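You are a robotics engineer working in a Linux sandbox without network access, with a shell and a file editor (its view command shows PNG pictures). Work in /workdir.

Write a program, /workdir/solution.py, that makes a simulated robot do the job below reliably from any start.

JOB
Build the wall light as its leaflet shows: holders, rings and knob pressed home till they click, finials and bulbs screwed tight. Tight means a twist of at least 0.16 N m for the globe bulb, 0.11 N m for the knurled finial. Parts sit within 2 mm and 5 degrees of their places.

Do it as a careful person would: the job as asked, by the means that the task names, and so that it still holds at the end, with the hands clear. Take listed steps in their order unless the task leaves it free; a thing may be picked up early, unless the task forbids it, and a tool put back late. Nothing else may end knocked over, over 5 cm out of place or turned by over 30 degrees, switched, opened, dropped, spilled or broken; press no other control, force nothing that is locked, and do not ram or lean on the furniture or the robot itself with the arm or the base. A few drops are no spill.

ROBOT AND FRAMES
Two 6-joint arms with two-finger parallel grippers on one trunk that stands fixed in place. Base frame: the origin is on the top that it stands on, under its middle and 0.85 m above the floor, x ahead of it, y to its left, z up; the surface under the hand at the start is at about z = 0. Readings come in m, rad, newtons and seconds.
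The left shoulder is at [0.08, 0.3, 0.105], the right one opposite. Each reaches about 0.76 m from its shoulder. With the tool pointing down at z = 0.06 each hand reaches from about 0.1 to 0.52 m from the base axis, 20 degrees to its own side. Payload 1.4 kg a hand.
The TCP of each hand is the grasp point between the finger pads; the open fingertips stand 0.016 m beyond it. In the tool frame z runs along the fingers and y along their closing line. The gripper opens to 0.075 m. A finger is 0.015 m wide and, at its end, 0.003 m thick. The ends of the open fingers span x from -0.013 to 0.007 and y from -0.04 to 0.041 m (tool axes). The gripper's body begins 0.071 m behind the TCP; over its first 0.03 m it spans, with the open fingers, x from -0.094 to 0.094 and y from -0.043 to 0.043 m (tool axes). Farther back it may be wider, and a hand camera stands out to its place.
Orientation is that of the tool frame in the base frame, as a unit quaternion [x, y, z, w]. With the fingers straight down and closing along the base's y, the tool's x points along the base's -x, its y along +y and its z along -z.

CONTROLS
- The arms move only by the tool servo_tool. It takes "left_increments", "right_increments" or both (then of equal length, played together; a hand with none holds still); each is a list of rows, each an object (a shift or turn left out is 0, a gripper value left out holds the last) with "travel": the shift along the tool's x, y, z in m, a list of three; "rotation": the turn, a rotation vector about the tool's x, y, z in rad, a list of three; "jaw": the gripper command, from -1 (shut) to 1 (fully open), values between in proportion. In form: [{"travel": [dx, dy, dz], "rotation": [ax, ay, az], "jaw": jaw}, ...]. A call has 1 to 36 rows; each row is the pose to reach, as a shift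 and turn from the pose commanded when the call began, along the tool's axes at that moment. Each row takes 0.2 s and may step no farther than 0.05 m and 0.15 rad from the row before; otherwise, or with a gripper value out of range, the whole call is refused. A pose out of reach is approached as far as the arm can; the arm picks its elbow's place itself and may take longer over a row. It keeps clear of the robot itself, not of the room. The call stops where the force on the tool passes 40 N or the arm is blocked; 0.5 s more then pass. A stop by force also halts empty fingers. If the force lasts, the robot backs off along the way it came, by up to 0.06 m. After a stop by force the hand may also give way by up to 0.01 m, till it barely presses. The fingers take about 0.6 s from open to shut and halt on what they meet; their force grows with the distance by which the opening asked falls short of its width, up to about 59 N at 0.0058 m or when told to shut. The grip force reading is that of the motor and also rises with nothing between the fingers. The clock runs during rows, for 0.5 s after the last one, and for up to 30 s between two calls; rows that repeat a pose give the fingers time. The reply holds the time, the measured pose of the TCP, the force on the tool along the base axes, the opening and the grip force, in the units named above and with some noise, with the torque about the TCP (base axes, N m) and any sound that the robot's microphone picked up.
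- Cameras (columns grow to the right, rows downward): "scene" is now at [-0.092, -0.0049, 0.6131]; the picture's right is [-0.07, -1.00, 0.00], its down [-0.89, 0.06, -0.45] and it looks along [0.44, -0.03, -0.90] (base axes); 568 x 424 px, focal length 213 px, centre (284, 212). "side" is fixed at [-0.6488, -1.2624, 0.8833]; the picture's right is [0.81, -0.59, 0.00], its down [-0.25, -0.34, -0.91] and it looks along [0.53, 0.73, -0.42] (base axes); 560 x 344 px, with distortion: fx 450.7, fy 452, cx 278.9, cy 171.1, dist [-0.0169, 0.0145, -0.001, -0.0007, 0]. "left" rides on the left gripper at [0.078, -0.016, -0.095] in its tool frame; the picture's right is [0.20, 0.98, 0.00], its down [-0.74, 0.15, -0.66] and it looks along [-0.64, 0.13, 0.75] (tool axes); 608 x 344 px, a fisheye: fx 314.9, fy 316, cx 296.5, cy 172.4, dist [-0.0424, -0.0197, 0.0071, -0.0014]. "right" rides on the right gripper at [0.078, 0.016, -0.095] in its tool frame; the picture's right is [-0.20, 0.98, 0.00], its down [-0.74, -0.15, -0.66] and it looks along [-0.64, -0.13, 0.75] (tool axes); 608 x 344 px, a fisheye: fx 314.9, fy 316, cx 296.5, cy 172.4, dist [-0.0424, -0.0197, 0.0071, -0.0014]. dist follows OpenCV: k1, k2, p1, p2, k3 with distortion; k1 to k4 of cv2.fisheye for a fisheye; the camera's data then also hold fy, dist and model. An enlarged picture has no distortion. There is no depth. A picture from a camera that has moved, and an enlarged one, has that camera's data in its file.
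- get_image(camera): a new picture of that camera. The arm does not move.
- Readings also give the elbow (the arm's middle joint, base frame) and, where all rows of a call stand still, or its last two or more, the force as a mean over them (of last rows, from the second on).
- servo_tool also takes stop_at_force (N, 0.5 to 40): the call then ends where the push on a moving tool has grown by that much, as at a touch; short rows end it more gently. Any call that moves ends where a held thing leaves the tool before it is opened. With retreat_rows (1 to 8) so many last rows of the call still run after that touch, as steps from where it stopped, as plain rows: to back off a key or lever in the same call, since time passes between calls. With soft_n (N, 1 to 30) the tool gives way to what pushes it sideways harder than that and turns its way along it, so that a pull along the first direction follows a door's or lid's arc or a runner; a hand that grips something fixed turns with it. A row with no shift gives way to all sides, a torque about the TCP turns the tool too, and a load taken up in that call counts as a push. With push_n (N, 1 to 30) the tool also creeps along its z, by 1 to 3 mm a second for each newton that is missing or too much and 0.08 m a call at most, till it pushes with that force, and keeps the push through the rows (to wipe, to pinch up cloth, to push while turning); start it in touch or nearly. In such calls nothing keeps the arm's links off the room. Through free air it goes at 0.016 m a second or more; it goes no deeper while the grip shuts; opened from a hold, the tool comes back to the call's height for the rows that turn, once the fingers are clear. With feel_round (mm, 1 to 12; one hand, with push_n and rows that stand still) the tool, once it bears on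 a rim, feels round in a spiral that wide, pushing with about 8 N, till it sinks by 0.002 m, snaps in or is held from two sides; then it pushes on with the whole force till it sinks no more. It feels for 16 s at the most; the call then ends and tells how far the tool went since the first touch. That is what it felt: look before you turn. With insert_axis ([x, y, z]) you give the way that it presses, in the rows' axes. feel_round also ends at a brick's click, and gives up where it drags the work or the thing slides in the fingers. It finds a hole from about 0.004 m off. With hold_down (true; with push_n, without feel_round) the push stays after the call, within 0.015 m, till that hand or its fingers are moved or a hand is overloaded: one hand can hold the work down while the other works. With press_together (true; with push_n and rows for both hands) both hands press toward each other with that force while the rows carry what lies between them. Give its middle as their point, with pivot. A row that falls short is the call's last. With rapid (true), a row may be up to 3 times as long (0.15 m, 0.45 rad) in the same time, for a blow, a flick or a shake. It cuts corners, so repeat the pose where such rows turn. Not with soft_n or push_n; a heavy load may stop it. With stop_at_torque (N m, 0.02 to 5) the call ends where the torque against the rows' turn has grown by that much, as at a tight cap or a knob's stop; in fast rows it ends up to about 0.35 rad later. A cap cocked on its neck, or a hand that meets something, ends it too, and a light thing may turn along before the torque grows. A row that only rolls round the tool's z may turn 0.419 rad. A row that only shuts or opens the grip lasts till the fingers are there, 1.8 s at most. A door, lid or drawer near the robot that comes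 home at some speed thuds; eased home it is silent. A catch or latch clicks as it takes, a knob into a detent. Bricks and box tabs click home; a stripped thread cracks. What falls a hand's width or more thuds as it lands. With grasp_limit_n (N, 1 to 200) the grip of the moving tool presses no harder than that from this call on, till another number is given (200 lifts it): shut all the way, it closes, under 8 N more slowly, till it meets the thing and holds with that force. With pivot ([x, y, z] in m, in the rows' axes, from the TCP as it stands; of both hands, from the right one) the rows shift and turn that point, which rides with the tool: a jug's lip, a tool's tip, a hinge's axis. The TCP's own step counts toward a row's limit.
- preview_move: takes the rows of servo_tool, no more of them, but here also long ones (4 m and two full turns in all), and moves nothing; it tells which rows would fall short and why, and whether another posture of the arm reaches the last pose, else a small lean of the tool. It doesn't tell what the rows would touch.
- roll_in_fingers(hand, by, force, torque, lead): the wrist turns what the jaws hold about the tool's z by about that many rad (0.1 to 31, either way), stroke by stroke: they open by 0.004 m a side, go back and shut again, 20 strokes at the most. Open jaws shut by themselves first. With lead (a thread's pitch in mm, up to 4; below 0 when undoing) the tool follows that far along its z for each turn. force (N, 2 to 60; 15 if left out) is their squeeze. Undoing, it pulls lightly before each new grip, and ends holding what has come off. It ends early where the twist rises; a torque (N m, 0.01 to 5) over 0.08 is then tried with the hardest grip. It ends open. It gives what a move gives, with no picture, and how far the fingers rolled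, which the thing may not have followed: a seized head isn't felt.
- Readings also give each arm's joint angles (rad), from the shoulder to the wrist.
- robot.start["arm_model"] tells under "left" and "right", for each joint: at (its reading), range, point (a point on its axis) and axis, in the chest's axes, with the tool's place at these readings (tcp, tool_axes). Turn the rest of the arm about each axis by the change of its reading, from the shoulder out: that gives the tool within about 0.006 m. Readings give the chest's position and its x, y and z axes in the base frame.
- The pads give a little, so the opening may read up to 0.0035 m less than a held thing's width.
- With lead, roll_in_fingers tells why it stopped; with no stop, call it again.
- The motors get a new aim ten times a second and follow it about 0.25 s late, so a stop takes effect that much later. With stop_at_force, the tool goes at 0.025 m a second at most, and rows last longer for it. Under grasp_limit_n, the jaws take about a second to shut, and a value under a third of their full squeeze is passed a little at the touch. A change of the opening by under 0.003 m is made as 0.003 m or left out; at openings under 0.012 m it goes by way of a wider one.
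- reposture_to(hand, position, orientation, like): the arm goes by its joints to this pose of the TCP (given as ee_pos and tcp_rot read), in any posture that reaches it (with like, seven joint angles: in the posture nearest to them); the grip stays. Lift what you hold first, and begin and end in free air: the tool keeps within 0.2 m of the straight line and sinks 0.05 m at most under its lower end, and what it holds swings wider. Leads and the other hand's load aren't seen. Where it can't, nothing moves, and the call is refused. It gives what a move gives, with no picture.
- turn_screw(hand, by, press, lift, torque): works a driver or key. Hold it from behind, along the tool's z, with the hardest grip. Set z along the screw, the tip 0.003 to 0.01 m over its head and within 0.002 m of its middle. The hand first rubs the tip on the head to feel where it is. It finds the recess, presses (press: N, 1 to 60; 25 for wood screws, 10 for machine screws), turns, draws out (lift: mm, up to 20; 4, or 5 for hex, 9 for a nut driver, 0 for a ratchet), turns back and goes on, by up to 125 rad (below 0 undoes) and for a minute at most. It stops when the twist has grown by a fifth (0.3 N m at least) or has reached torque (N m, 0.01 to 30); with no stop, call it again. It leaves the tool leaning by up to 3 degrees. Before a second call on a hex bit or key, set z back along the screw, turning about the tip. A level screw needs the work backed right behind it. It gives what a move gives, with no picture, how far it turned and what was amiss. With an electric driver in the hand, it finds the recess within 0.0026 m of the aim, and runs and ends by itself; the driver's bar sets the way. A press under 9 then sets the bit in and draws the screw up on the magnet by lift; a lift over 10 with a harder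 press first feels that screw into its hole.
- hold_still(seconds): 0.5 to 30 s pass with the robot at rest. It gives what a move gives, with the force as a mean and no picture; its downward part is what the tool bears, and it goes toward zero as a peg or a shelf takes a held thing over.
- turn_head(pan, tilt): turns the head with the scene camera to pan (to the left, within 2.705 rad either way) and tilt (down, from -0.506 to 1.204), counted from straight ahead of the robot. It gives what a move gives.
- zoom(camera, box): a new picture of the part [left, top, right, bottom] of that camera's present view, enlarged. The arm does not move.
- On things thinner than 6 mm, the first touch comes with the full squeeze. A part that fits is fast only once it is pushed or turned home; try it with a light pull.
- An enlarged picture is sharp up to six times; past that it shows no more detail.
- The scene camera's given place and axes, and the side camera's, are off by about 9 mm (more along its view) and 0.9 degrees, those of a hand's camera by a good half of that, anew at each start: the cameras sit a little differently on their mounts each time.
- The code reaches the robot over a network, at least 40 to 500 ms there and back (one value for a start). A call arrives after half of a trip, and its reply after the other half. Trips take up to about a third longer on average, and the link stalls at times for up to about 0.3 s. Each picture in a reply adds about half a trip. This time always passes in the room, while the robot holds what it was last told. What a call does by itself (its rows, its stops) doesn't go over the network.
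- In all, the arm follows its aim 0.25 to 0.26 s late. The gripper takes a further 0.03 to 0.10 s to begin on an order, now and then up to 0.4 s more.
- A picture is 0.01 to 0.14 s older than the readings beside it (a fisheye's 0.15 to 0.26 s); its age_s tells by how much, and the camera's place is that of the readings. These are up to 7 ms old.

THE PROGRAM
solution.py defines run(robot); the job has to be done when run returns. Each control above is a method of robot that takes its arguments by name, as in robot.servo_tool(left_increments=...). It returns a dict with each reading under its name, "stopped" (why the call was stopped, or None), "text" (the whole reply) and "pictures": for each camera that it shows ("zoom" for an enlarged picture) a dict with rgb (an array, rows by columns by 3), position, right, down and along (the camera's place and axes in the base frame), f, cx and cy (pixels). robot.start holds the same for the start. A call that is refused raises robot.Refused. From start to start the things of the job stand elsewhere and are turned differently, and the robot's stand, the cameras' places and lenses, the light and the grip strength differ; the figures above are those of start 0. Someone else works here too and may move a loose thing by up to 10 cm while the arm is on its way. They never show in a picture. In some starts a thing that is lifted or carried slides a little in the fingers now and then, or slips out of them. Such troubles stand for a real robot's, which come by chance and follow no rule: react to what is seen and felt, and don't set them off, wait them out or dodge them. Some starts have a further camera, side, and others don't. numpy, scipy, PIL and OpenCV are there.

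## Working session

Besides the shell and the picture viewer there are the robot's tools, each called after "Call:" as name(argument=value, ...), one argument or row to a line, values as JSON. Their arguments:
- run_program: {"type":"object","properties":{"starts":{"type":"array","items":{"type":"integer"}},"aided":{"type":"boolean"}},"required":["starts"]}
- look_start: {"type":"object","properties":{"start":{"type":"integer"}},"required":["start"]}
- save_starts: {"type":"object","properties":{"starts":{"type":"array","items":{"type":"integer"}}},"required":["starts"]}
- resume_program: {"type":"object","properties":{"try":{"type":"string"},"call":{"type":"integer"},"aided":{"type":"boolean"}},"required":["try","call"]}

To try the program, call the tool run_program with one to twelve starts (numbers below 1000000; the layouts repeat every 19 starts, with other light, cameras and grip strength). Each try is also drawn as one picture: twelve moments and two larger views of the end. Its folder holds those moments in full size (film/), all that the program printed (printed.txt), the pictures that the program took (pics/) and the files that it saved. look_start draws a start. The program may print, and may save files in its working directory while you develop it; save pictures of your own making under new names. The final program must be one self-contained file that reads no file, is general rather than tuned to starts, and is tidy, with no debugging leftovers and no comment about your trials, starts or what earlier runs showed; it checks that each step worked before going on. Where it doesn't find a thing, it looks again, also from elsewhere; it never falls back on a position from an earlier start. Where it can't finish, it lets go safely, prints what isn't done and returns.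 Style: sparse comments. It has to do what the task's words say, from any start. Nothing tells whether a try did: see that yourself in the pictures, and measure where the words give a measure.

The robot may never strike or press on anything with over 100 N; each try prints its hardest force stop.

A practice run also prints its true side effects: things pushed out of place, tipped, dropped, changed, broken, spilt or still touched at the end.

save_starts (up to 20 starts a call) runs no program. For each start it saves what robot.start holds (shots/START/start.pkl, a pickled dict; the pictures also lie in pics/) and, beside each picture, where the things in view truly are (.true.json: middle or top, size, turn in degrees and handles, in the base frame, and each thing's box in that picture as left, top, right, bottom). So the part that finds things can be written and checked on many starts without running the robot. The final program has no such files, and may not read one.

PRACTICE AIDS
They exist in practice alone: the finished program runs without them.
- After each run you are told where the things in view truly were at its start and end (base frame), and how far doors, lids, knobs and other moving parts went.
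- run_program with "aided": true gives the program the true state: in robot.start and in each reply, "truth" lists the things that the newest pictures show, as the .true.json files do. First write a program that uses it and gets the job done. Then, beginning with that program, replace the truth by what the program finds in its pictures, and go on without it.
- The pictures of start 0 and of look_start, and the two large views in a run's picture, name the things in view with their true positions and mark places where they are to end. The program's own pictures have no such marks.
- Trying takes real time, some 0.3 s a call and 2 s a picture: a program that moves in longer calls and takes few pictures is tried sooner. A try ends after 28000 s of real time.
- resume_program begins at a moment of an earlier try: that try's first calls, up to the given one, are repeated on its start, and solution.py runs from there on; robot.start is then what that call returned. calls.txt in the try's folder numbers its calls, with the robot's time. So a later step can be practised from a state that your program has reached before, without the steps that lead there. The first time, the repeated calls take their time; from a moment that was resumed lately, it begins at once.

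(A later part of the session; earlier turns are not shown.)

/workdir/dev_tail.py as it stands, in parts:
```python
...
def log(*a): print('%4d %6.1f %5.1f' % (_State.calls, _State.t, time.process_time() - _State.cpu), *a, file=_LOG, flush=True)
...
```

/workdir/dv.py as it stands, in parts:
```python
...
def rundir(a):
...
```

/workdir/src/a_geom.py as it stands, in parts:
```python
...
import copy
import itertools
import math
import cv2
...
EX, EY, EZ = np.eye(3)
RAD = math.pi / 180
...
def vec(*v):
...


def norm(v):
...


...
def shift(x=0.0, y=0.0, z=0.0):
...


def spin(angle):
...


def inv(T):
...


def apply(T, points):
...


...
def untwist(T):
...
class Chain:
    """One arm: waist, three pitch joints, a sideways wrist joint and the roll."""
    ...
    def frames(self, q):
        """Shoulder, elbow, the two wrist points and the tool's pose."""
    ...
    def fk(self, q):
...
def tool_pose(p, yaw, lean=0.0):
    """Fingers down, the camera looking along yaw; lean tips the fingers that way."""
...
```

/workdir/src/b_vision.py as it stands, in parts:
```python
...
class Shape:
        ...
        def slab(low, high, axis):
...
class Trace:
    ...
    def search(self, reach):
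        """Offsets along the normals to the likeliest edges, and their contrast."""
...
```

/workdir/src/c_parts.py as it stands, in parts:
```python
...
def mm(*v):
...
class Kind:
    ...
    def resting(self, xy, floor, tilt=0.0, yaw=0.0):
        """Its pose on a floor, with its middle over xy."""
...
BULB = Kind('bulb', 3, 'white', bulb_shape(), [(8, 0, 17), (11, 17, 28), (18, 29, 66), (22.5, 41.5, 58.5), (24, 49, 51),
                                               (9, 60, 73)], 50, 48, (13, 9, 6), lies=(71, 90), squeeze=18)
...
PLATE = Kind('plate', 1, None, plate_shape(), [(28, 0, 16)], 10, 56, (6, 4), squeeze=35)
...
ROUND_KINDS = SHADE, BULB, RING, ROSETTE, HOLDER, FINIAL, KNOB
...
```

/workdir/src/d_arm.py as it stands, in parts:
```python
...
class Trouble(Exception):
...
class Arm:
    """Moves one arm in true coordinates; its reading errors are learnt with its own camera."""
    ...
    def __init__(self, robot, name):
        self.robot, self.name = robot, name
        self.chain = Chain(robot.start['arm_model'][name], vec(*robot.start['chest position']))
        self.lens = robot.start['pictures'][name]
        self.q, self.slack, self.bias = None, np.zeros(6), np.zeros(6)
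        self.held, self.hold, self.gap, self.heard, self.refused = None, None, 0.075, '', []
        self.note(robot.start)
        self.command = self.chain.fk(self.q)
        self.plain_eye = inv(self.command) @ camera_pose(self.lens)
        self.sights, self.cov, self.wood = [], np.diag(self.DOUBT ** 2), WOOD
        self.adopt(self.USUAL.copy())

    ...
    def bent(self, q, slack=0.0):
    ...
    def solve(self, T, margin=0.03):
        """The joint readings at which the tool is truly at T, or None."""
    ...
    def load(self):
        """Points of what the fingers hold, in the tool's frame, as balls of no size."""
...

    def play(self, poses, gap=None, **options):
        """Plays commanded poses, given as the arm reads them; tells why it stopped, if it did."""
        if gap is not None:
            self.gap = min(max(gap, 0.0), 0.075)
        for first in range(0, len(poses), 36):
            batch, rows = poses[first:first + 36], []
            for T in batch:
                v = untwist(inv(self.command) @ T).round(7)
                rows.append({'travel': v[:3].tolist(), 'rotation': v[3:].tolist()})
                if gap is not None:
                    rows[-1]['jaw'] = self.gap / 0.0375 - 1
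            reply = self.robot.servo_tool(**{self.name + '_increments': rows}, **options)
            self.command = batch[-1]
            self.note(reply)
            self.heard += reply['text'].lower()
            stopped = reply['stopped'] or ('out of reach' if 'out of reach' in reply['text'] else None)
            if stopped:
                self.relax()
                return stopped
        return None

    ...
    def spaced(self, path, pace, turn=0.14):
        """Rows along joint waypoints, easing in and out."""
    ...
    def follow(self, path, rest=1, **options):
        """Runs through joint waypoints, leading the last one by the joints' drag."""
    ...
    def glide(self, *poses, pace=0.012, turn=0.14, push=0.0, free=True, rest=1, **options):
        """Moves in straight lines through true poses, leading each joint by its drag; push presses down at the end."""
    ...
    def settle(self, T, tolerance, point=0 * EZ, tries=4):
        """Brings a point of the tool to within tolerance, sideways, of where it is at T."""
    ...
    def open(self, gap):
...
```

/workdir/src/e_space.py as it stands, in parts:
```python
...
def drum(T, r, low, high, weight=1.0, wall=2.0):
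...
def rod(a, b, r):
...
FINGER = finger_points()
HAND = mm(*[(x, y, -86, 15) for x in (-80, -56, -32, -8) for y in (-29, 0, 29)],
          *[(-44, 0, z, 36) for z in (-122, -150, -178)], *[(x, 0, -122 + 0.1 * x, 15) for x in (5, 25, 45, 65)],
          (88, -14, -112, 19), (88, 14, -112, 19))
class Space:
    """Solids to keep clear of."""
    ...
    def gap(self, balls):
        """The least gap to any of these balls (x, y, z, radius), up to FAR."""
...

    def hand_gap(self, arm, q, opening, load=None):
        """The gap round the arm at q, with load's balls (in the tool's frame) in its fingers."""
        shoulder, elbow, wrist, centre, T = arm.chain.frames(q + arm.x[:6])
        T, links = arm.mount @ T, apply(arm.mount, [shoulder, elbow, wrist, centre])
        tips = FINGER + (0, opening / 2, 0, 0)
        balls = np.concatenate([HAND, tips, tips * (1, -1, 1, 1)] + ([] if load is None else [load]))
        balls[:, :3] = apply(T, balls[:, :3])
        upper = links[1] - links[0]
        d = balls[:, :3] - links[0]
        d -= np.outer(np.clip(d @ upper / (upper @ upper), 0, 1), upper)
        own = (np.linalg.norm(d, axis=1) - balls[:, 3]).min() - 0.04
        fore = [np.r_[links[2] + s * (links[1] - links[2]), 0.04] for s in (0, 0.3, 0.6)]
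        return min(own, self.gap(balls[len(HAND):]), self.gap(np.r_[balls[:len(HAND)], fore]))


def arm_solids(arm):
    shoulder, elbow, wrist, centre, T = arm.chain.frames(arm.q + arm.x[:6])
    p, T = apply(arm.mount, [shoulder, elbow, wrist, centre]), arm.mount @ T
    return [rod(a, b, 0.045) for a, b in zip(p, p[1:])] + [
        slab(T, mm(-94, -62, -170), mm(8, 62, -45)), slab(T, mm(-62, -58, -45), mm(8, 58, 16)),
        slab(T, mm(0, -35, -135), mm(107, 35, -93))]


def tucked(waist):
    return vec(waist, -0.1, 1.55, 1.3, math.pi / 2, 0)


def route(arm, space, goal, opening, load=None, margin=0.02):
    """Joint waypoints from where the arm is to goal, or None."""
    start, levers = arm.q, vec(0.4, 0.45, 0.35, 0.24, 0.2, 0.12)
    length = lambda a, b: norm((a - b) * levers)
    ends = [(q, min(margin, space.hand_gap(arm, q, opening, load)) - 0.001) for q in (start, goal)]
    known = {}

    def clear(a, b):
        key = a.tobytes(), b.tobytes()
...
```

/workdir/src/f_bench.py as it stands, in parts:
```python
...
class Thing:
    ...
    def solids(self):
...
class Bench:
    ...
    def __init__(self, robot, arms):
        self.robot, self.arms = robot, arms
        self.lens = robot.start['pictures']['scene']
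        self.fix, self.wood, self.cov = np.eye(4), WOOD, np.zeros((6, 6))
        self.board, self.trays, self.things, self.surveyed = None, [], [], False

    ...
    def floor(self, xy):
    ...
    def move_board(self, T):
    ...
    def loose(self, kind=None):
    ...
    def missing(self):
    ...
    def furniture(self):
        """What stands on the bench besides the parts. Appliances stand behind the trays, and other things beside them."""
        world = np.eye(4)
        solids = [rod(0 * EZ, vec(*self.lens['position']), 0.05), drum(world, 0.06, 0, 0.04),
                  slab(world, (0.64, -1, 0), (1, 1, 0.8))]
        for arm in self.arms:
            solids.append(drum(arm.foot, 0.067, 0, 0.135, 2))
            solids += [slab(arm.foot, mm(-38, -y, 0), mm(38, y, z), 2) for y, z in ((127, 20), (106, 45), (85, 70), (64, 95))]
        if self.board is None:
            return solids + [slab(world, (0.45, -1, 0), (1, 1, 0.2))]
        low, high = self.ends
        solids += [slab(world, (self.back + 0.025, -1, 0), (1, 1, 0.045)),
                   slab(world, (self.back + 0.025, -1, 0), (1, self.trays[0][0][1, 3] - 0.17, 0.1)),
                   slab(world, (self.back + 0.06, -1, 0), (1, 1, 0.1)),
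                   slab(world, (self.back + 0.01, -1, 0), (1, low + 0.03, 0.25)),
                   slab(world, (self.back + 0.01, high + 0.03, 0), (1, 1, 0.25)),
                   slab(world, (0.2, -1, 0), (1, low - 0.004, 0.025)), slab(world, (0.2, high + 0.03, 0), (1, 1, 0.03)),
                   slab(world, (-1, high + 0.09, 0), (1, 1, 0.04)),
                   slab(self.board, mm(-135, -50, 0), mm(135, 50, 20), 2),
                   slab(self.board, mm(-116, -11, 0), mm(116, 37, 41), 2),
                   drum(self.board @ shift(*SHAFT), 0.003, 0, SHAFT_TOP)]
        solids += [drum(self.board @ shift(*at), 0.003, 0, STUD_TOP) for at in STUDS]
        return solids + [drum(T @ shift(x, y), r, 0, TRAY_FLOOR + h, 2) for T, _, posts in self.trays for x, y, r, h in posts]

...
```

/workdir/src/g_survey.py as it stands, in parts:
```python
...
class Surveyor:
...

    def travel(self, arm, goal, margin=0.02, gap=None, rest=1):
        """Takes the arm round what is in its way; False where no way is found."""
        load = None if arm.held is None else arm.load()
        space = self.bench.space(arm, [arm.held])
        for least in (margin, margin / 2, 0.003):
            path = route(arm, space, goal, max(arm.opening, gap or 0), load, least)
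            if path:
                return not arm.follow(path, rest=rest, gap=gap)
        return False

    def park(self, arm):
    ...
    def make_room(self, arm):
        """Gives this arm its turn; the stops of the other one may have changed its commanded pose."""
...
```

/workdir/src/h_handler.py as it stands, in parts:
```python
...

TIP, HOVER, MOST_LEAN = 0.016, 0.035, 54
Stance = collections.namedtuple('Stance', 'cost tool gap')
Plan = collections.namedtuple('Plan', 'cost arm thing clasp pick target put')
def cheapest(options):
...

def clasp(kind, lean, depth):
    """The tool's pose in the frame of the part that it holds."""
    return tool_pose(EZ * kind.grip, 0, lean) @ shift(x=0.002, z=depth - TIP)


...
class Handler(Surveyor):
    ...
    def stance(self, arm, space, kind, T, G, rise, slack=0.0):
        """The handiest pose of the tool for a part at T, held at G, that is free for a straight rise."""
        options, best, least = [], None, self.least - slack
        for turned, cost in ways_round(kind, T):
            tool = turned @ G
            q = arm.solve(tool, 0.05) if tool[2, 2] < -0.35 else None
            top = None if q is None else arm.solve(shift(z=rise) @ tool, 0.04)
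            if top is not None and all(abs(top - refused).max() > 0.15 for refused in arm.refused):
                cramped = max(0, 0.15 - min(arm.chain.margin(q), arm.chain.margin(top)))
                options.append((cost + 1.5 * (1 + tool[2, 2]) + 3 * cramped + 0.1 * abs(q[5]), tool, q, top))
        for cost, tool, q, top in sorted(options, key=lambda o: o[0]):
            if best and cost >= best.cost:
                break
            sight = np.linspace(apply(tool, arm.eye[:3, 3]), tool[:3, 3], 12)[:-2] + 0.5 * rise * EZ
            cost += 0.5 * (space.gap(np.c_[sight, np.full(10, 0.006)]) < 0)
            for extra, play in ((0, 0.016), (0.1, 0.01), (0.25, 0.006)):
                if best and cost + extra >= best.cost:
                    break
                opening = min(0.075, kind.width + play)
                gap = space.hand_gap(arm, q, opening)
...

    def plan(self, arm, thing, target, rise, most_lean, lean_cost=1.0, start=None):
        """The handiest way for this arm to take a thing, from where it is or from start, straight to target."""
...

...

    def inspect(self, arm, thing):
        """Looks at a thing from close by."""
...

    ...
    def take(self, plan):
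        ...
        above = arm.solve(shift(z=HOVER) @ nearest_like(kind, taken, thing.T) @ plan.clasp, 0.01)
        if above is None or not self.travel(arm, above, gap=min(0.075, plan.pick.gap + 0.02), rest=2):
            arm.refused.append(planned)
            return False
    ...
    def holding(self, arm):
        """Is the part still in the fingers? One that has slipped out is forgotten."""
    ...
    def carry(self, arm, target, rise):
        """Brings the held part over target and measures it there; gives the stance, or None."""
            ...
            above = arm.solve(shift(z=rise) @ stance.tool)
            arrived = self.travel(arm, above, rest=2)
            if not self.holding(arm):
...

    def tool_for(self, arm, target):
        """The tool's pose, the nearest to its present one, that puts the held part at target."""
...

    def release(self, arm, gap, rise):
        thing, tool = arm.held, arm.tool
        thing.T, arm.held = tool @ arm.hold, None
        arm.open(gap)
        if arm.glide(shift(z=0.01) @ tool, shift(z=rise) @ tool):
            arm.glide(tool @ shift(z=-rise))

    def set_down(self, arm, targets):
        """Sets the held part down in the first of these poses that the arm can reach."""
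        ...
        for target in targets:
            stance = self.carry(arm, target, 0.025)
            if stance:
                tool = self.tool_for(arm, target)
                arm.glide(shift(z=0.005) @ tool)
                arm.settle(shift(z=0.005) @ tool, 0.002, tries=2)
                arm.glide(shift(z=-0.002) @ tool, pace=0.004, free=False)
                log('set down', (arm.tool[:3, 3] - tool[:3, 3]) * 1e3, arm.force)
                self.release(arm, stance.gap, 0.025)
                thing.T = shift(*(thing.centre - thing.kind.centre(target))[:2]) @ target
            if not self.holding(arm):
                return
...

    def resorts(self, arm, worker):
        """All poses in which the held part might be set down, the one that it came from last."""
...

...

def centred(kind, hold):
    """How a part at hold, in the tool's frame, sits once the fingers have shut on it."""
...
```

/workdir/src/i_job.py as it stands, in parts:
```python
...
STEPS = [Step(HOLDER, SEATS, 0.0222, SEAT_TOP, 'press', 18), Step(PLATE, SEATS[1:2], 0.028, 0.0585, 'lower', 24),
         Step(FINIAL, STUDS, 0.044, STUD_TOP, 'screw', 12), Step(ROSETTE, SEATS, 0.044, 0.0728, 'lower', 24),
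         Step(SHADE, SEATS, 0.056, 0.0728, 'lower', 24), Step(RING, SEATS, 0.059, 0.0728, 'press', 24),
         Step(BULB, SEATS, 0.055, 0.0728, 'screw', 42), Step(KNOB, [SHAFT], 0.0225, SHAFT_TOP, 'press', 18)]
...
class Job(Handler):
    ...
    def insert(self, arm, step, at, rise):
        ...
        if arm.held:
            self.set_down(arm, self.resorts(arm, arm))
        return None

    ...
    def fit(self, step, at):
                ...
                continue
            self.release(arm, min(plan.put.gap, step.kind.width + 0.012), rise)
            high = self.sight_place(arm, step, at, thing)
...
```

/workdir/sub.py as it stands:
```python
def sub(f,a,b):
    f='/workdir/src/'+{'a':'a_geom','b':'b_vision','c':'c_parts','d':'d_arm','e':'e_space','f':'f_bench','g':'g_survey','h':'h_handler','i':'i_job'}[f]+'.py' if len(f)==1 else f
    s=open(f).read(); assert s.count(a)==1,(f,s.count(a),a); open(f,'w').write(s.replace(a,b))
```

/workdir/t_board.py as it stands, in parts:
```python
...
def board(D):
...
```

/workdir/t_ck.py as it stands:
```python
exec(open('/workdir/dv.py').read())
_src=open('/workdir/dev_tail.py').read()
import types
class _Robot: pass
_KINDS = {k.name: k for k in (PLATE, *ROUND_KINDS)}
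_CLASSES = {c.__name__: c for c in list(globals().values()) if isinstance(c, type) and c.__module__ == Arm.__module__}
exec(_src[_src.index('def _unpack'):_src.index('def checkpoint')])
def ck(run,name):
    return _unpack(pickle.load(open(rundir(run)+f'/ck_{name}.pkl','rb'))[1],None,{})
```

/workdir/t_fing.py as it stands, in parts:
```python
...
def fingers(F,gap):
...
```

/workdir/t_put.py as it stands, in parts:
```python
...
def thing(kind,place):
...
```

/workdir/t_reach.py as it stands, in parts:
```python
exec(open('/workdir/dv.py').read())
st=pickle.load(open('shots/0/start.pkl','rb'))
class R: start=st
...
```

Call:
run_program(
  starts=[24],
)

```text
start 24: the program ran to its end; ended at 119 s after 343 calls; force stops 0; side effects: none; picture: runs/033_start24/film.png
truly, at the start (base frame, m): light backboard middle [0.344, 0.2, 0.027], turned -97.0 degrees; rosette middle [0.305, 0.405, 0.011], turned -90.0 degrees; amber shade middle [0.238, -0.024, 0.012], turned -90.0 degrees; rosette middle [0.305, 0.483, 0.011], turned -90.0 degrees; amber shade middle [0.238, -0.112, 0.012], turned -90.0 degrees; rosette middle [0.273, 0.575, 0.011], turned -16.0 degrees; amber shade middle [0.238, -0.2, 0.012], turned -90.0 degrees; cover plate middle [0.408, 0.49, 0.013], turned -90.0 degrees; lamp holder middle [0.149, 0.496, 0.013], turned 176.0 degrees; shade ring middle [0.318, -0.024, 0.013], turned -90.0 degrees; globe bulb middle [0.396, -0.024, 0.042], turned -90.0 degrees; lamp holder middle [0.088, 0.527, 0.013], turned -116.0 degrees; shade ring middle [0.333, -0.079, 0.013], turned 8.0 degrees; globe bulb middle [0.396, -0.108, 0.042], turned -90.0 degrees; lamp holder middle [0.128, 0.39, 0.013], turned -80.0 degrees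; shade ring middle [0.318, -0.184, 0.013], turned -90.0 degrees
truly, at the end (base frame, m): light backboard middle [0.344, 0.2, 0.027], turned -97.0 degrees; rosette middle [0.305, 0.405, 0.011], turned -90.0 degrees; amber shade middle [0.238, -0.024, 0.012], turned -90.0 degrees; rosette middle [0.305, 0.483, 0.011], turned -90.0 degrees; amber shade middle [0.238, -0.112, 0.012], turned -90.0 degrees; rosette middle [0.273, 0.575, 0.011], turned -16.0 degrees; amber shade middle [0.238, -0.2, 0.012], turned -90.0 degrees; cover plate middle [0.408, 0.49, 0.013], turned -90.0 degrees; lamp holder middle [0.149, 0.496, 0.013], turned 176.0 degrees; shade ring middle [0.318, -0.024, 0.013], turned -90.0 degrees; globe bulb middle [0.396, -0.024, 0.042], turned -90.0 degrees; lamp holder middle [0.088, 0.527, 0.013], turned -116.0 degrees; shade ring middle [0.333, -0.079, 0.013], turned 8.0 degrees; globe bulb middle [0.396, -0.108, 0.042], turned -90.0 degrees; lamp holder middle [0.128, 0.39, 0.013], turned -80.0 degrees; shade ring middle [0.318, -0.184, 0.013], turned -90.0 degrees
```

```bash
cd /workdir && cat > t_guard3.py <<'E'
exec(open('dv.py').read())
import re
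A=[r for r in pickle.load(open('runs/017_start0/guard.pkl','rb')) if r[0]!='wrist']; B=pickle.load(open(rundir('33:24')+'/guard.pkl','rb'))
def row(t):
    m=re.search(r'\(row (\d+): the arm would meet the robot',t); return int(m[1]) if m else 99
print(len(A),len(B),max(abs(a[1][-1]-b[1][-1]).max() for a,b in zip(A,B)))
print(collections.Counter(row(a[2])-row(b[2]) for a,b in zip(A,B) if min(row(a[2]),row(b[2]))<99))
print([b[2] for b in B if row(b[2])<99][:2])
for s in (0,5):
    st=pickle.load(open(f'shots/{s}/start.pkl','rb')); print(st['chest position'],st['arm_model']['left']['point'][0])
E
python3 t_guard3.py; cat runs/033*/log.txt | tail -3
```

```text
340 340 0.011177717252027541
Counter({0: 204, 1: 17, -1: 4, -63: 1})
["left hand would fall short: row 25, 26, 27, 28, 29, 30, 31, 32, 33, 34, 35, 36 (row 25: the arm would meet the robot's body; short by 0.004 m and 0.0 rad; no clear posture reaches the last pose from here)", "left hand would fall short: row 29, 30, 31, 32, 33, 34, 35, 36 (row 29: the arm would meet the robot's body; short by 0.007 m and 0.017 rad; no clear posture reaches the last pose from here)"]
[0.0001, 0.0001, 0.1051] [0.06, 0.3, -0.0409]
[-0.0001, -0.0001, 0.1047] [0.06, 0.3, -0.0409]
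   3    7.8   1.6 129.02726864814758
   3    7.8   1.6 end
```

```bash
cd /workdir && cat > t_guard4.py <<'E'
exec(open('dv.py').read())
import re
from scipy.optimize import minimize
d=[r for r in pickle.load(open('runs/017_start0/guard.pkl','rb')) if r[0]!='wrist']
st=pickle.load(open('shots/0/start.pkl','rb')); ch=Chain(st['arm_model']['left'],vec(*st['chest position'])); cam=vec(*st['pictures']['scene']['position'])
def parts(q,opening=.075):
    sh,el,wr,c,T=ch.frames(q); tips=FINGER+(0,opening/2,0,0)
    balls=np.r_[HAND,tips,tips*(1,-1,1,1)]; balls[:,:3]=apply(T,balls[:,:3])
    return balls,sh,el,q
hit=[];free=[]
for tag,path,t in d:
    m=re.search(r'\(row (\d+): the arm would meet the robot',t)
    if m:
        k=int(m.group(1))-1
        if k>7: hit.append((tag,parts(path[k-1]),parts(path[k])))
    elif 'every' in t: free.append((tag,parts(path[-1])))
foot=shift(*ch.base[:2])
def sp(s):
    S=Space(s); S.FAR=1; S.low-=1; S.high+=1; return S
def gaps(P,x):
    b,sh,el,q=P
    hx,b0,b1,h,rd,hd,ru,rp,f,bk,w,lo,hi,rb,hb=x
    return np.array([sp([slab(foot,(-hx,-w_,0),(hx,w_,z)) for z,w_ in zip(np.linspace(.02,h,4),np.linspace(b0,b1,4))]).gap(b),
      sp([drum(foot,rd,0,hd),slab(foot@spin(-ch.side*q[0]),(-bk,-w,lo),(f,w,hi))]).gap(b),
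      sp([rod(0*EZ,cam,rp),drum(np.eye(4),rb,0,hb)]).gap(b), sp([rod(sh,el,ru)]).gap(b)])
def report(x):
    G=np.array([gaps(b,x) for _,a,b in hit])*1e3; Ga=np.array([gaps(a,x) for _,a,b in hit])*1e3
    for j in range(4):
        m=G.argmin(1)==j
        if m.any(): print(j,m.sum(),'blocked',np.percentile(G[m,j],[0,10,50,90,100]).round(1),'free',np.percentile(Ga[m,j],[0,10,50,90,100]).round(1))
    print('free ends',np.percentile([gaps(p,x).min()*1e3 for _,p in free],[0,5,10]))
    return G
def loss(x):
    gb=np.array([gaps(b,x).min() for _,a,b in hit])*1e3; ga=np.array([gaps(a,x).min() for _,a,b in hit]+[gaps(p,x).min() for _,p in free])*1e3
    return (np.sum(np.minimum(np.maximum(gb,0),15)**2*4)+np.sum(np.minimum(np.maximum(-ga,0),25)**2))/len(hit)
x0=np.array([.038,.127,.064,.095,.067,.135,.04,.05,.04,.03,.04,.06,.13,.06,.04])
print(len(hit),loss(x0)); report(x0)
x=x0.copy(); x[4]=.05; x[8:11]=.055,.04,.055; best=loss(x)
for step in (.008,.004,.002):
  for it in range(2):
    for i in range(len(x)):
        for s in (step,-step):
            y=x.copy(); y[i]+=s; l=loss(y)
            if l<best-1e-6: x,best=y,l; break
print(x.round(3),best); G=report(x)
for i in np.argsort(-G.min(1))[:6]:
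    q=hit[i][2][3]; T=ch.fk(q); print(hit[i][0],G[i].round(0),q.round(2),T[:3,3].round(3),T[:3,2].round(2),T[:3,0].round(2))
E
time python3 t_guard4.py
```

```text
167 196.73456472137588
0 17 blocked [-16.  -12.8  -5.6  -0.5   2.2] free [-12.9  -9.9  -2.9   3.5   4.6]
1 91 blocked [-29.4 -16.9 -13.5  -7.4   1.5] free [-25.1 -13.   -8.5  -1.9   6.9]
2 21 blocked [-53.5 -48.1 -33.9 -18.3  46.2] free [-51.1 -47.  -32.7 -21.3  47.4]
3 38 blocked [-36.7 -29.8 -12.3  -1.8   0.9] free [-35.  -26.9  -9.5   2.1   5.1]
free ends [-68.0127 -16.249  -10.4336]
[0.03  0.127 0.08  0.085 0.048 0.147 0.028 0.022 0.059 0.04  0.027 0.088 0.112 0.06  0.04 ] 65.57344474192924
0 33 blocked [-16.4 -12.2  -3.2   0.9   6.7] free [-11.2  -8.3  -0.1   5.3  13.1]
1 86 blocked [-18.7  -9.1  -4.6   0.8   6.9] free [-14.9  -4.4  -0.3   5.3  13.1]
2 21 blocked [-25.5 -20.1  -5.9   9.7  74.2] free [-23.1 -19.   -4.7   6.7  75.4]
3 27 blocked [-24.7 -21.   -1.6   4.7  11. ] free [-23.  -17.5   1.4   8.8  14.5]
free ends [-40.0127  -0.2497   2.3146]
post [217. 230.  74. 204.] [ 1.36  0.24  1.55  1.19  1.42 -1.92] [ 0.157 -0.076  0.128] [-0.12 -0.19 -0.98] [ 0.98 -0.15 -0.09]
post [226. 235.  29. 194.] [ 1.63  0.23  1.43  1.37  1.88 -1.62] [ 0.131 -0.061  0.183] [ 0.3  -0.13 -0.95] [ 0.95 -0.07  0.31]
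base [ 48.  16. 190.  11.] [ 0.51 -0.88  2.34  1.22  1.37 -0.45] [0.162 0.226 0.126] [ 0.28 -0.39 -0.88] [-0.46  0.75 -0.48]
base [ 53.  15. 129.  10.] [ 0.96 -0.76  2.34  1.13  1.45 -0.33] [0.139 0.178 0.118] [ 0.14 -0.41 -0.9 ] [-0.22  0.88 -0.43]
base [ 98.  97.  10. 109.] [ 1.53 -0.34  2.15  1.14  1.46 -1.74] [0.093 0.065 0.114] [-0.11 -0.18 -0.98] [ 0.99 -0.15 -0.08]
base [ 34.   7. 249.  16.] [ 0.03 -0.2   2.45  1.17  1.76 -0.43] [0.153 0.348 0.042] [-0.27  0.2  -0.94] [-0.84  0.43  0.33]
real	0m35.994s
user	0m36.136s
sys	0m0.048s
```

```bash
cd /workdir
cp -r src tmp/src_bak2; cat > tmp/e.py <<'E'
exec(open('sub.py').read())
s=open('src/e_space.py').read()
a=s.index('    def hand_gap('); b=s.index('def arm_solids')
s=s[:a]+'''    def hand_gap(self, arm, q, opening, load=None):
        """The gap round the arm at q, with load's balls (in the tool's frame) in its fingers."""
        _, elbow, wrist, _, T = arm.chain.frames(arm.bent(q))
        elbow, wrist = apply(arm.mount, [elbow, wrist])
        balls = hand_balls(arm.mount @ T, opening, load)
        fore = [np.r_[wrist + s * (elbow - wrist), 0.04] for s in (0, 0.3, 0.6)]
        return min(guard_gap(arm, q, opening), self.gap(balls[len(HAND):]), self.gap(np.r_[balls[:len(HAND)], fore]))


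def hand_balls(T, opening, load=None):
    tips = FINGER + (0, opening / 2, 0, 0)
    balls = np.concatenate([HAND, tips, tips * (1, -1, 1, 1)] + ([] if load is None else [load]))
    balls[:, :3] = apply(T, balls[:, :3])
    return balls


def mount_solids(foot, more=0.0, weight=1.0):
    return [drum(foot, 0.044 + more, 0, 0.14 + more, weight)] + [
        slab(foot, mm(-28, -y, 0) - (more, 2 * more, 0), mm(28, y, z) + more * vec(1, 2, 1), weight)
        for y, z in ((110, 12), (94, 34), (78, 56), (62, 78))]


def guard_gap(arm, q, opening):
    """Roughly the room left till the robot's own guard, which goes by the readings, stops the hand."""
    shoulder, elbow, _, centre, T = arm.chain.frames(q)
    if norm(centre - shoulder) > 0.33 and norm(centre[:2]) > 0.3 and centre[1] * shoulder[1] > 0:
        return Space.FAR
    balls, upper = hand_balls(T, opening), elbow - shoulder
    d = balls[:, :3] - shoulder
    d -= np.outer(np.clip(d @ upper / (upper @ upper), 0, 1), upper)
    gap = min((np.linalg.norm(d, axis=1) - balls[:, 3]).min() - 0.03, arm.body.gap(balls))
    return Space.FAR if gap > 0.035 else 0.6 * (gap + 0.012)


'''+s[b:]
open('src/e_space.py','w').write(s)
sub('d','''        self.lens = robot.start['pictures'][name]
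''','''        self.lens = robot.start['pictures'][name]
        self.body = Space([rod(0 * EZ, vec(*robot.start['pictures']['scene']['position']), 0.03), drum(np.eye(4), 0.06, 0, 0.04),
                           *(s for k in (1, -1) for s in mount_solids(shift(*self.chain.base[:2] * (1, k)), 0.007))])
''')
sub('d','''            batch, rows = poses[first:first + 36], []
            for T in batch:
                v = untwist(inv(self.command) @ T).round(7)
                rows.append({'travel': v[:3].tolist(), 'rotation': v[3:].tolist()})
                if gap is not None:
                    rows[-1]['jaw'] = self.gap / 0.0375 - 1
            reply = self.robot.servo_tool(**{self.name + '_increments': rows}, **options)
''','''            batch, jaw = poses[first:first + 36], {} if gap is None else {'jaw': self.gap / 0.0375 - 1}
            reply = self.robot.servo_tool(**self.rows(batch, **jaw), **options)
''')
sub('d','''    def play(self, poses''','''    def rows(self, poses, **jaw):
        moves = [untwist(inv(self.command) @ T).round(7).tolist() for T in poses]
        return {self.name + '_increments': [dict(travel=v[:3], rotation=v[3:], **jaw) for v in moves]}

    def allows(self, path):
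        """Would the robot's own guard let the arm run through these joint waypoints?"""
        poses = self.spaced([q + self.bias for q in path], 0.04)
        try:
            return 'would meet' not in self.robot.preview_move(**self.rows(poses[::-1 - len(poses) // 36][::-1]))['text']
        except self.robot.Refused:
            return True

    def play(self, poses''')
sub('f','''        solids = [rod(0 * EZ, vec(*self.lens['position']), 0.05), drum(world, 0.06, 0, 0.04),
                  slab(world, (0.64, -1, 0), (1, 1, 0.8))]
        for arm in self.arms:
            solids.append(drum(arm.foot, 0.067, 0, 0.135, 2))
            solids += [slab(arm.foot, mm(-38, -y, 0), mm(38, y, z), 2) for y, z in ((127, 20), (106, 45), (85, 70), (64, 95))]
''','''        solids = [rod(0 * EZ, vec(*self.lens['position']), 0.04), drum(world, 0.06, 0, 0.04),
                  slab(world, (0.64, -1, 0), (1, 1, 0.8)), *(s for arm in self.arms for s in mount_solids(arm.foot, 0, 2))]
''')
sub('g','''    def travel(self, arm, goal, margin=0.02, gap=None, rest=1):
        """Takes the arm round what is in its way; False where no way is found."""
        load = None if arm.held is None else arm.load()
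        space = self.bench.space(arm, [arm.held])
        for least in (margin, margin / 2, 0.003):
            path = route(arm, space, goal, max(arm.opening, gap or 0), load, least)
            if path:
                return not arm.follow(path, rest=rest, gap=gap)
        return False
''','''    def travel(self, arm, goal, margin=0.02, gap=None, rest=1, then=()):
        """Takes the arm round what is in its way; False where there is no way, or none onward to the postures then."""
        space, opening = self.bench.space(arm, [arm.held]), max(arm.opening, gap or 0)
        for least in (margin, margin / 2, 0.003):
            path = route(arm, space, goal, opening, arm.load(), least)
            if path:
                close = any(guard_gap(arm, q, opening) < Space.FAR for q in (goal, *then))
                return (not close or arm.allows([*path, *then])) and not arm.follow(path, rest=rest, gap=gap)
        return False
''')
s=open('src/h_handler.py').read()
a=s.index('    def plan(self'); b=s.index('    def inspect(')
s=s[:a]+'''    def plan(self, arm, thing, targets, rise, most_lean, start=None):
        """The handiest way for this arm to take a thing, from where it is or from start, straight to a (cost, pose) target."""
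        kind, space, best = thing.kind, self.bench.space(arm, [thing], others=False), None
        doubt = 0.3 * thing.strikes + 2 * max(0, 0.7 - thing.score)
        for cost, G in clasps(kind, most_lean) if targets else ():
            if best and doubt + cost + min(more for more, _ in targets) >= best.cost:
                break
            pick = self.stance(arm, space, kind, thing.T if start is None else start, G, HOVER)
            for more, target in targets if pick else ():
                more += doubt + cost + pick.cost
                put = (best is None or more < best.cost) and self.stance(arm, space, kind, target, G, rise)
                best = cheapest([best, put and Plan(more + put.cost, arm, thing, G, pick, target, put)])
        return best

    def rests(self, thing, arms, lying):
        """Poses on clear ground, handy for these arms, in which a thing may stand, or lie with its top toward the last arm."""
        bench, kind, spots = self.bench, thing.kind, []
        space = Space(bench.furniture() + [s for t in bench.things if t is not thing for s in t.solids()])
        for xy in (vec(x, y) for x in np.arange(0.1, bench.back, 0.02) for y in np.arange(*bench.ends, 0.02)):
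            reach = [norm(xy - arm.foot[:2, 3]) for arm in arms]
            floors = {bench.floor(xy + d) for d in itertools.product((-0.035, 0.035), repeat=2)}
            if min(reach) > 0.19 and max(reach) < 0.48 and norm(xy) > 0.17 and len(floors) == 1:
                gap = space.gap(np.array([[*xy, bench.floor(xy) + 0.025, 0.02]]))
                cost = 3 * max(abs(r - 0.3) for r in reach) + 15 * (Space.FAR - gap) + 0.3 * norm(xy - thing.centre[:2])
                spots += [(cost + 0.2 * (lying and not bench.floor(xy)), xy)] * (gap > kind.radius - 0.008)
        used = []
        for _, xy in sorted(spots, key=lambda s: s[0]):
            if len(used) < 4 and all(norm(xy - other) > 0.05 for other in used):
                used.append(xy)
                bearing = math.atan2(*(arms[-1].foot[:2, 3] - xy)[::-1])
                postures = [(t * RAD, bearing + a) for t in kind.lies[:1] for a in (0, -1, 1)] if lying else [(0, 0)]
                for T in (kind.resting(xy, bench.floor(xy), *posture) for posture in postures):
                    if (lying or kind is not BULB) and space.gap(np.c_[apply(T, kind.rim), np.zeros(len(kind.rim))]) > 0.006:
                        yield T

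    def detour(self, thing, worker, direct, lying):
        """The handiest way to set a thing down where direct(thing, pose) has a plan for it, or worker can stand it up."""
        def onward(rest):
            xy = thing.kind.centre(rest)[:2]
            stands = [(DETOUR, thing.kind.resting(xy, self.bench.floor(xy)))] * (lying and thing.kind is not BULB)
            return self.plan(worker, thing, stands, SET_RISE, 90, rest) if stands else direct(thing, rest)

        for arm in sorted(self.arms, key=lambda arm: arm is not worker):
            if norm(arm.foot[:3, 3] - thing.centre) < 0.72:
                ways = [(onward(rest), rest) for rest in self.rests(thing, (arm, worker), lying)]
                targets = [(DETOUR + way.cost + 0.02 * k, rest) for k, (way, rest) in enumerate(ways) if way]
                plan = self.plan(arm, thing, targets, SET_RISE, 180)
                if plan and plan.cost < 4.5:
                    return plan
                yield_ = plan
        return None

'''+s[b:]
open('src/h_handler.py','w').write(s)
E
python3 tmp/e.py; grep -n "yield_" src/h_handler.py
```

```text
119:                yield_ = plan
```

```bash
cd /workdir && cat > tmp/e.py <<'E'
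exec(open('sub.py').read())
s=open('src/h_handler.py').read()
a=s.index('    def detour(self'); b=s.index('    def inspect(')
s=s[:a]+'''    def detour(self, thing, ideal, direct, lying):
        """The handiest way to set a thing down where direct(thing, pose) has a plan for it, or where it can be stood up."""
        def onward(rest):
            if thing.kind is BULB or not lying:
                return direct(thing, rest)
            xy = thing.kind.centre(rest)[:2]
            return self.plan(ideal.arm, thing, [(DETOUR + ideal.cost, thing.kind.resting(xy, self.bench.floor(xy)))], SET_RISE, 90, rest)

        plans = []
        for arm in self.arms:
            space = self.bench.space(arm, [thing], others=False)
            if any(self.stance(arm, space, thing.kind, thing.T, G, HOVER) for _, G in clasps(thing.kind, 180)):
                ways = [(onward(rest), rest) for rest in self.rests(thing, (arm, ideal.arm), lying)]
                targets = [(DETOUR + way.cost + 0.02 * k, rest) for k, (way, rest) in enumerate(ways) if way]
                plans.append(self.plan(arm, thing, targets, SET_RISE, 180))
        return cheapest(plans)

    def handiest(self, thing, target, rise):
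        """The plan that suits target best, wherever the thing is now; a closer shave where there is no other."""
        for self.least in SHAVES:
            plan = cheapest(self.plan(arm, thing, [(0, target)], rise, MOST_LEAN, target) for arm in self.arms)
            if plan:
                return plan
        raise Trouble(f'no hand reaches the place of the {thing.kind.name}')

    def choose(self, things, target, rise, spare_lean):
        """The next move with one of these things: straight to target where that is handy, else to a rest on the way."""
        ideal = self.handiest(things[0], target, rise)
        for k, self.least in enumerate(SHAVES[SHAVES.index(self.least):]):
            lean = min(MOST_LEAN, abs(math.asin(ideal.clasp[0, 2])) / RAD + spare_lean + 12 * k + 1)
            direct = lambda thing, start=None: cheapest(self.plan(arm, thing, [(0, target)], rise, lean, start) for arm in self.arms)
            plan = cheapest(map(direct, things))
            for lying, bearable in ((False, 1.5), (True, 3.5)):
                if plan is None or plan.cost > ideal.cost + bearable:
                    plan = cheapest([plan, *(self.detour(thing, ideal, direct, lying) for thing in things)])
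            if plan:
                return plan
        return None

'''+s[b:]
a=s.index('    def resorts(self'); b=s.index('def centred(')
s=s[:a]+'''    def resorts(self, arm):
        """All poses in which the held part might be set down, the one that it came from last."""
        return itertools.chain(self.rests(arm.held, [arm], False), self.rests(arm.held, [arm], True), [arm.held.T])

    def fetch(self, kind, target, rise, spare_lean):
        """Ends with a part of this kind in a hand that can set it at target."""
        bench, searches, tries = self.bench, None, 0
        while tries < 16:
            if kind in bench.missing():
                searches = searches or self.searches(lambda: [kind], target[:3, 3] if self.lost_at is None else self.lost_at)
                any(kind not in bench.missing() for _ in searches)
            things = sorted((t for t in bench.loose(kind) if t.likely), key=lambda t: t.strikes - t.score)
            if not things:
                raise Trouble(f'no {kind.name} is to be found')
            plan, refusals = self.choose(things, target, rise, spare_lean), sum(len(arm.refused) for arm in self.arms)
            if plan is None:
                log('no plan', kind.name, [t.centre * 1e3 for t in things])
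                self.make_room(min(self.arms, key=lambda arm: norm(arm.foot[:3, 3] - things[0].centre)))
                things[0].strikes += 2
                self.inspect(self.busy, things[0])
            else:
                log('plan', kind.name, plan.arm.name, 'direct' * (plan.target is target), 'cost %.2f' % plan.cost, plan.thing.centre * 1e3, 'lean %.0f' % (math.atan2(plan.clasp[0, 2], -plan.clasp[2, 2]) / RAD), '%.2f %.3f %.2f %.3f' % (plan.pick.cost, plan.pick.gap, plan.put.cost, plan.put.gap), kind.centre(plan.target) * 1e3, self.least)
                if self.pick(plan):
                    if plan.target is target:
                        return plan
                    self.set_down(plan.arm, itertools.chain([plan.target], self.resorts(plan.arm)))
            tries += 0.3 if sum(len(arm.refused) for arm in self.arms) > refusals else 1
        raise Trouble(f'the {kind.name} will not come to hand')


'''+s[b:]
open('src/h_handler.py','w').write(s)
sub('h','TIP, HOVER, MOST_LEAN = 0.016, 0.035, 54','TIP, HOVER, SET_RISE, MOST_LEAN, DETOUR, SHAVES = 0.016, 0.035, 0.025, 54, 1.0, (0.001, -0.002, -0.005)')
sub('h','''def clasp(kind, lean, depth):
    """The tool's pose in the frame of the part that it holds."""
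    return tool_pose(EZ * kind.grip, 0, lean) @ shift(x=0.002, z=depth - TIP)
''','''@functools.cache
def clasps(kind, most_lean):
    """The tool's poses in the frame of a part that it holds, with their costs; for a mere move, lean hardly counts."""
    move = most_lean > MOST_LEAN
    options = [((0.1 if move else 1) * abs(lean * RAD) + 0.15 * k + abs(skew), lean * RAD, skew, depth)
               for lean in range(-174, 181, 6) if abs(lean) <= most_lean for k, depth in enumerate(kind.depths)
               for skew in ((0, -0.6, 0.6) if move and kind is BULB else (0,))]
    return [(cost, tool_pose(EZ * kind.grip, 0, lean) @ spin(skew) @ shift(x=0.002, z=depth - TIP))
            for cost, lean, skew, depth in sorted(options)]
''')
sub('a','import itertools\n','import functools\nimport itertools\n')
sub('h','((0, 0.016), (0.1, 0.01), (0.25, 0.006))','((0, 0.016), (0.1, 0.01), (0.25, 0.006), (0.5, 0.0045))')
sub('h','''        if above is None or not self.travel(arm, above, gap=min(0.075, plan.pick.gap + 0.02), rest=2):
''','''        wide = min(0.075, plan.pick.gap + 0.02 * (guard_gap(arm, planned, 0.075) > 0.015))
        if above is None or not self.travel(arm, above, gap=wide, rest=2, then=[arm.solve(plan.pick.tool)]):
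''')
sub('h','arrived = self.travel(arm, above, rest=2)','arrived = self.travel(arm, above, rest=2, then=[arm.solve(stance.tool)])')
sub('h','''    def release(self, arm, gap, rise):
        thing, tool = arm.held, arm.tool
        thing.T, arm.held = tool @ arm.hold, None
        arm.open(gap)
''','''    def release(self, arm, rise):
        """Opens the fingers as far as they have room, and lifts them off."""
        thing, tool, space = arm.held, arm.tool, self.bench.space(arm, [arm.held])
        gap = max((thing.kind.width + play for play in (0.012, 0.008, 0.0045)),
                  key=lambda gap: min(0.003, space.hand_gap(arm, arm.q, gap)) + 0.05 * gap)
        thing.T, arm.held = tool @ arm.hold, None
        arm.open(gap)
        log('release', gap, arm.opening)
''')
sub('h','''            stance = self.carry(arm, target, 0.025)
            if stance:
                tool = self.tool_for(arm, target)
                arm.glide(shift(z=0.005) @ tool)
                arm.settle(shift(z=0.005) @ tool, 0.002, tries=2)
                arm.glide(shift(z=-0.002) @ tool, pace=0.004, free=False)
                log('set down', (arm.tool[:3, 3] - tool[:3, 3]) * 1e3, arm.force)
                self.release(arm, stance.gap, 0.025)
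                thing.T = shift(*(thing.centre - thing.kind.centre(target))[:2]) @ target
''','''            if self.carry(arm, target, SET_RISE):
                tool = self.tool_for(arm, target)
                arm.glide(shift(z=0.005) @ tool)
                arm.settle(shift(z=0.005) @ tool, 0.002, tries=2)
                stopped = arm.glide(shift(z=-0.002) @ tool, pace=0.004, free=False)
                log('set down', (arm.tool[:3, 3] - tool[:3, 3]) * 1e3, arm.force)
                if stopped or arm.tool[2, 3] - tool[2, 3] > 0.007:
                    arm.glide(shift(z=SET_RISE) @ tool)
                elif self.holding(arm):
                    self.release(arm, SET_RISE)
                    thing.T = shift(*(thing.centre - thing.kind.centre(target))[:2]) @ target
''')
sub('i','self.release(arm, min(plan.put.gap, step.kind.width + 0.012), rise)','self.release(arm, rise)')
s=open('src/i_job.py').read().replace('self.resorts(arm, arm)','self.resorts(arm)'); open('src/i_job.py','w').write(s)
E
python3 tmp/e.py; cat > t_plan.py <<'E'
exec(open('/workdir/t_ck.py').read())
def load(L):
    job=ck(f'31:{19+L}' if L<10 else f'32:{19+L}','survey')
    st=pickle.load(open(f'shots/{L}/start.pkl','rb'))
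    for a in job.arms:
        a.refused=[]; a.body=Space([rod(0*EZ,vec(*st['pictures']['scene']['position']),.03),drum(np.eye(4),.06,0,.04),*(s for k in (1,-1) for s in mount_solids(shift(*a.chain.base[:2]*(1,k)),.007))])
    return job
def simulate(job,verbose=True,kinds=None):
    b=job.bench; out=[]
    for k in (PLATE,*ROUND_KINDS):
        r=sorted(b.loose(k),key=lambda t:-t.score)
        for t in r[k.count:]: b.things.remove(t)
        if len([t for t in r if t.likely])<k.count: out.append('MISSING '+k.name)
    for step in STEPS:
        for at in step.places:
            place=shift(*at,step.height); target=b.board@place; rise=step.entry-step.height+.014; s=''
            for n in range(6):
                things=b.loose(step.kind)
                if not things: break
                t0=time.time()
                try: p=job.choose(things,target,rise,step.lean) if kinds is None or step.kind.name in kinds else 0
                except Trouble as e: p=None; s+=str(e)
                if not p:
                    if p is None: out.append('NOPLAN %s %s %s'%(step.kind.name,s,[(t.centre*1e3).round().astype(int).tolist() for t in things]))
                    things[0].place=place; break
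                s+=' %s%d:%.1f%s%s'%(p.arm.name[0],round(math.atan2(p.clasp[0,2],-p.clasp[2,2])/RAD),p.cost,'' if job.least>0 else '(%d)'%(job.least*1e3),'[%ds]'%(time.time()-t0) if time.time()-t0>8 else '')
                if p.target is target: p.thing.place=place; break
                p.thing.T=p.target; p.thing.score=max(p.thing.score,.8)
            else: out.append('LOOP '+step.kind.name+s); things[0].place=place
            b.move_board(b.board)
            if s and p and (n>1 or '(' in s or '[' in s or p.cost>2 or 'r' in s and n): out.append(step.kind.name[:3]+s)
    return out
if __name__=='__main__' and sys.argv[0].endswith('t_plan.py'):
    for L in map(int,sys.argv[1].split(',')):
        t0=time.time(); o=simulate(load(L),kinds=sys.argv[2].split(',') if len(sys.argv)>2 else None); print('L%d %ds'%(L,time.time()-t0),' | '.join(o),flush=True)
E
export OMP_NUM_THREADS=1 OPENBLAS_NUM_THREADS=1; (timeout 570 python3 t_plan.py 0,1,2,3,4,5,6,7,8,9 > tmp/p1.txt 2>&1 &) ; timeout 570 python3 t_plan.py 17,10,11,12,13,14,15,16,18 > tmp/p2.txt 2>&1; cat tmp/p1.txt tmp/p2.txt
```

```text
Traceback (most recent call last):
  File "/workdir/t_plan.py", line 35, in <module>
    t0=time.time(); o=simulate(load(L),kinds=sys.argv[2].split(',') if len(sys.argv)>2 else None); print('L%d %ds'%(L,time.time()-t0),' | '.join(o),flush=True)
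                      ~~~~~~~~^^^^^^^^^^^^^^^^^^^^^^^^^^^^^^^^^^^^^^^^^^^^^^^^^^^^^^^^^^^^^^^^^^^
  File "/workdir/t_plan.py", line 21, in simulate
    try: p=job.choose(things,target,rise,step.lean) if kinds is None or step.kind.name in kinds else 0
           ~~~~~~~~~~^^^^^^^^^^^^^^^^^^^^^^^^^^^^^^
  File "<string>", line 145, in choose
  File "<string>", line 145, in <genexpr>
  File "<string>", line 123, in detour
  File "<string>", line 100, in rests
TypeError: can't multiply sequence by non-int of type 'numpy.bool'
Traceback (most recent call last):
  File "/workdir/t_plan.py", line 35, in <module>
    t0=time.time(); o=simulate(load(L),kinds=sys.argv[2].split(',') if len(sys.argv)>2 else None); print('L%d %ds'%(L,time.time()-t0),' | '.join(o),flush=True)
                      ~~~~~~~~^^^^^^^^^^^^^^^^^^^^^^^^^^^^^^^^^^^^^^^^^^^^^^^^^^^^^^^^^^^^^^^^^^^
  File "/workdir/t_plan.py", line 21, in simulate
    try: p=job.choose(things,target,rise,step.lean) if kinds is None or step.kind.name in kinds else 0
           ~~~~~~~~~~^^^^^^^^^^^^^^^^^^^^^^^^^^^^^^
  File "<string>", line 145, in choose
  File "<string>", line 145, in <genexpr>
  File "<string>", line 123, in detour
  File "<string>", line 100, in rests
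TypeError: can't multiply sequence by non-int of type 'numpy.bool'
```

```bash
cd /workdir && cat > tmp/e.py <<'E'
exec(open('sub.py').read())
sub('h','''                spots += [(cost + 0.2 * (lying and not bench.floor(xy)), xy)] * (gap > kind.radius - 0.008)
''','''                if gap > kind.radius - 0.008:
                    spots.append((cost + 0.2 * (lying and not bench.floor(xy)), xy))
''')
E
python3 tmp/e.py; cat > pl.sh <<'E'
export OMP_NUM_THREADS=1 OPENBLAS_NUM_THREADS=1
timeout 560 python3 t_plan.py 0,1,2,3,4,5,6,7,8,9 $1 > tmp/p1.txt 2>&1 &
timeout 560 python3 t_plan.py 17,10,11,12,13,14,15,16,18 $1 > tmp/p2.txt 2>&1; wait; cat tmp/p1.txt tmp/p2.txt
E
bash pl.sh
```

```text
L0 106s hol l-90:4.0[28s] r54:2.4 l0:0.1 | hol l-96:4.2[10s] l54:2.3 r0:0.0 | fin l-42:2.8 r0:0.1 | rin r6:1.7[9s] | bul r-90:3.9 r-24:1.2
L1 150s hol l-90:3.6[17s] l-48:2.3 l0:0.0 | hol l-90:4.1[8s] l-48:2.2 l0:0.0 | rin l0:1.4[9s] | bul r96:4.4[41s] l30:1.3 | bul r120:5.0[20s] l-18:1.1 | bul l-84:3.3[12s] l-18:1.1 | kno l42:3.3[8s] l0:0.6
L2 116s hol l84:3.9[17s] l54:2.3 l0:0.0 | hol l84:4.1[9s] l-48:2.5 l0:0.1 | fin l-84:4.4[9s] l-36:2.3 l0:0.0 | bul r-36:2.6 | kno l78:5.4[17s] l-42:3.5[10s] l0:0.7
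L3 103s fin l-48:3.6[9s] l0:0.0 | rin l0:1.5[11s] | rin l0:1.6[8s] | bul r114:3.2[27s] l-18:1.1 | bul r-48:4.2[14s] l-18:1.2
L17 114s hol l-90:3.6[18s] l-48:2.2 l0:0.0 | pla l0:1.5(-2) | fin l-84:3.5[22s] l-48:2.3 l0:0.0 | fin l-48:3.8[12s] l0:0.0 | rin l0:1.8[9s] | bul r-24:2.9
L10 96s hol l90:3.8[17s] l-48:2.4 l0:0.0 | fin l84:4.1[9s] l54:2.4 l0:0.1 | fin l-90:6.6(-5)[13s] l-42:2.3 l0:0.1 | rin l0:1.5[9s] | rin l0:1.5[8s]
L11 57s hol l60:3.6[9s] l0:0.0 | rin l0:1.5[10s] | rin l24:2.3
L12 93s hol l84:4.1[8s] l54:2.3 l0:0.0 | rin l0:1.4[10s] | rin l12:2.4 | bul r-102:3.7[20s] l-18:1.1 | bul r72:5.4(-2)[16s] l-18:1.1
L13 153s MISSING finial | hol l-90:3.7[26s] l-48:2.3 l0:0.0 | hol l84:3.9[17s] l54:2.4 l0:0.0 | fin l-84:3.8[18s] l-42:2.2 l0:0.0 | fin l78:5.7[8s] l54:2.3 l0:0.0 | rin r24:2.3 | bul r-96:3.9[24s] l-18:1.1 | bul l-54:4.9[10s] l30:1.3
```

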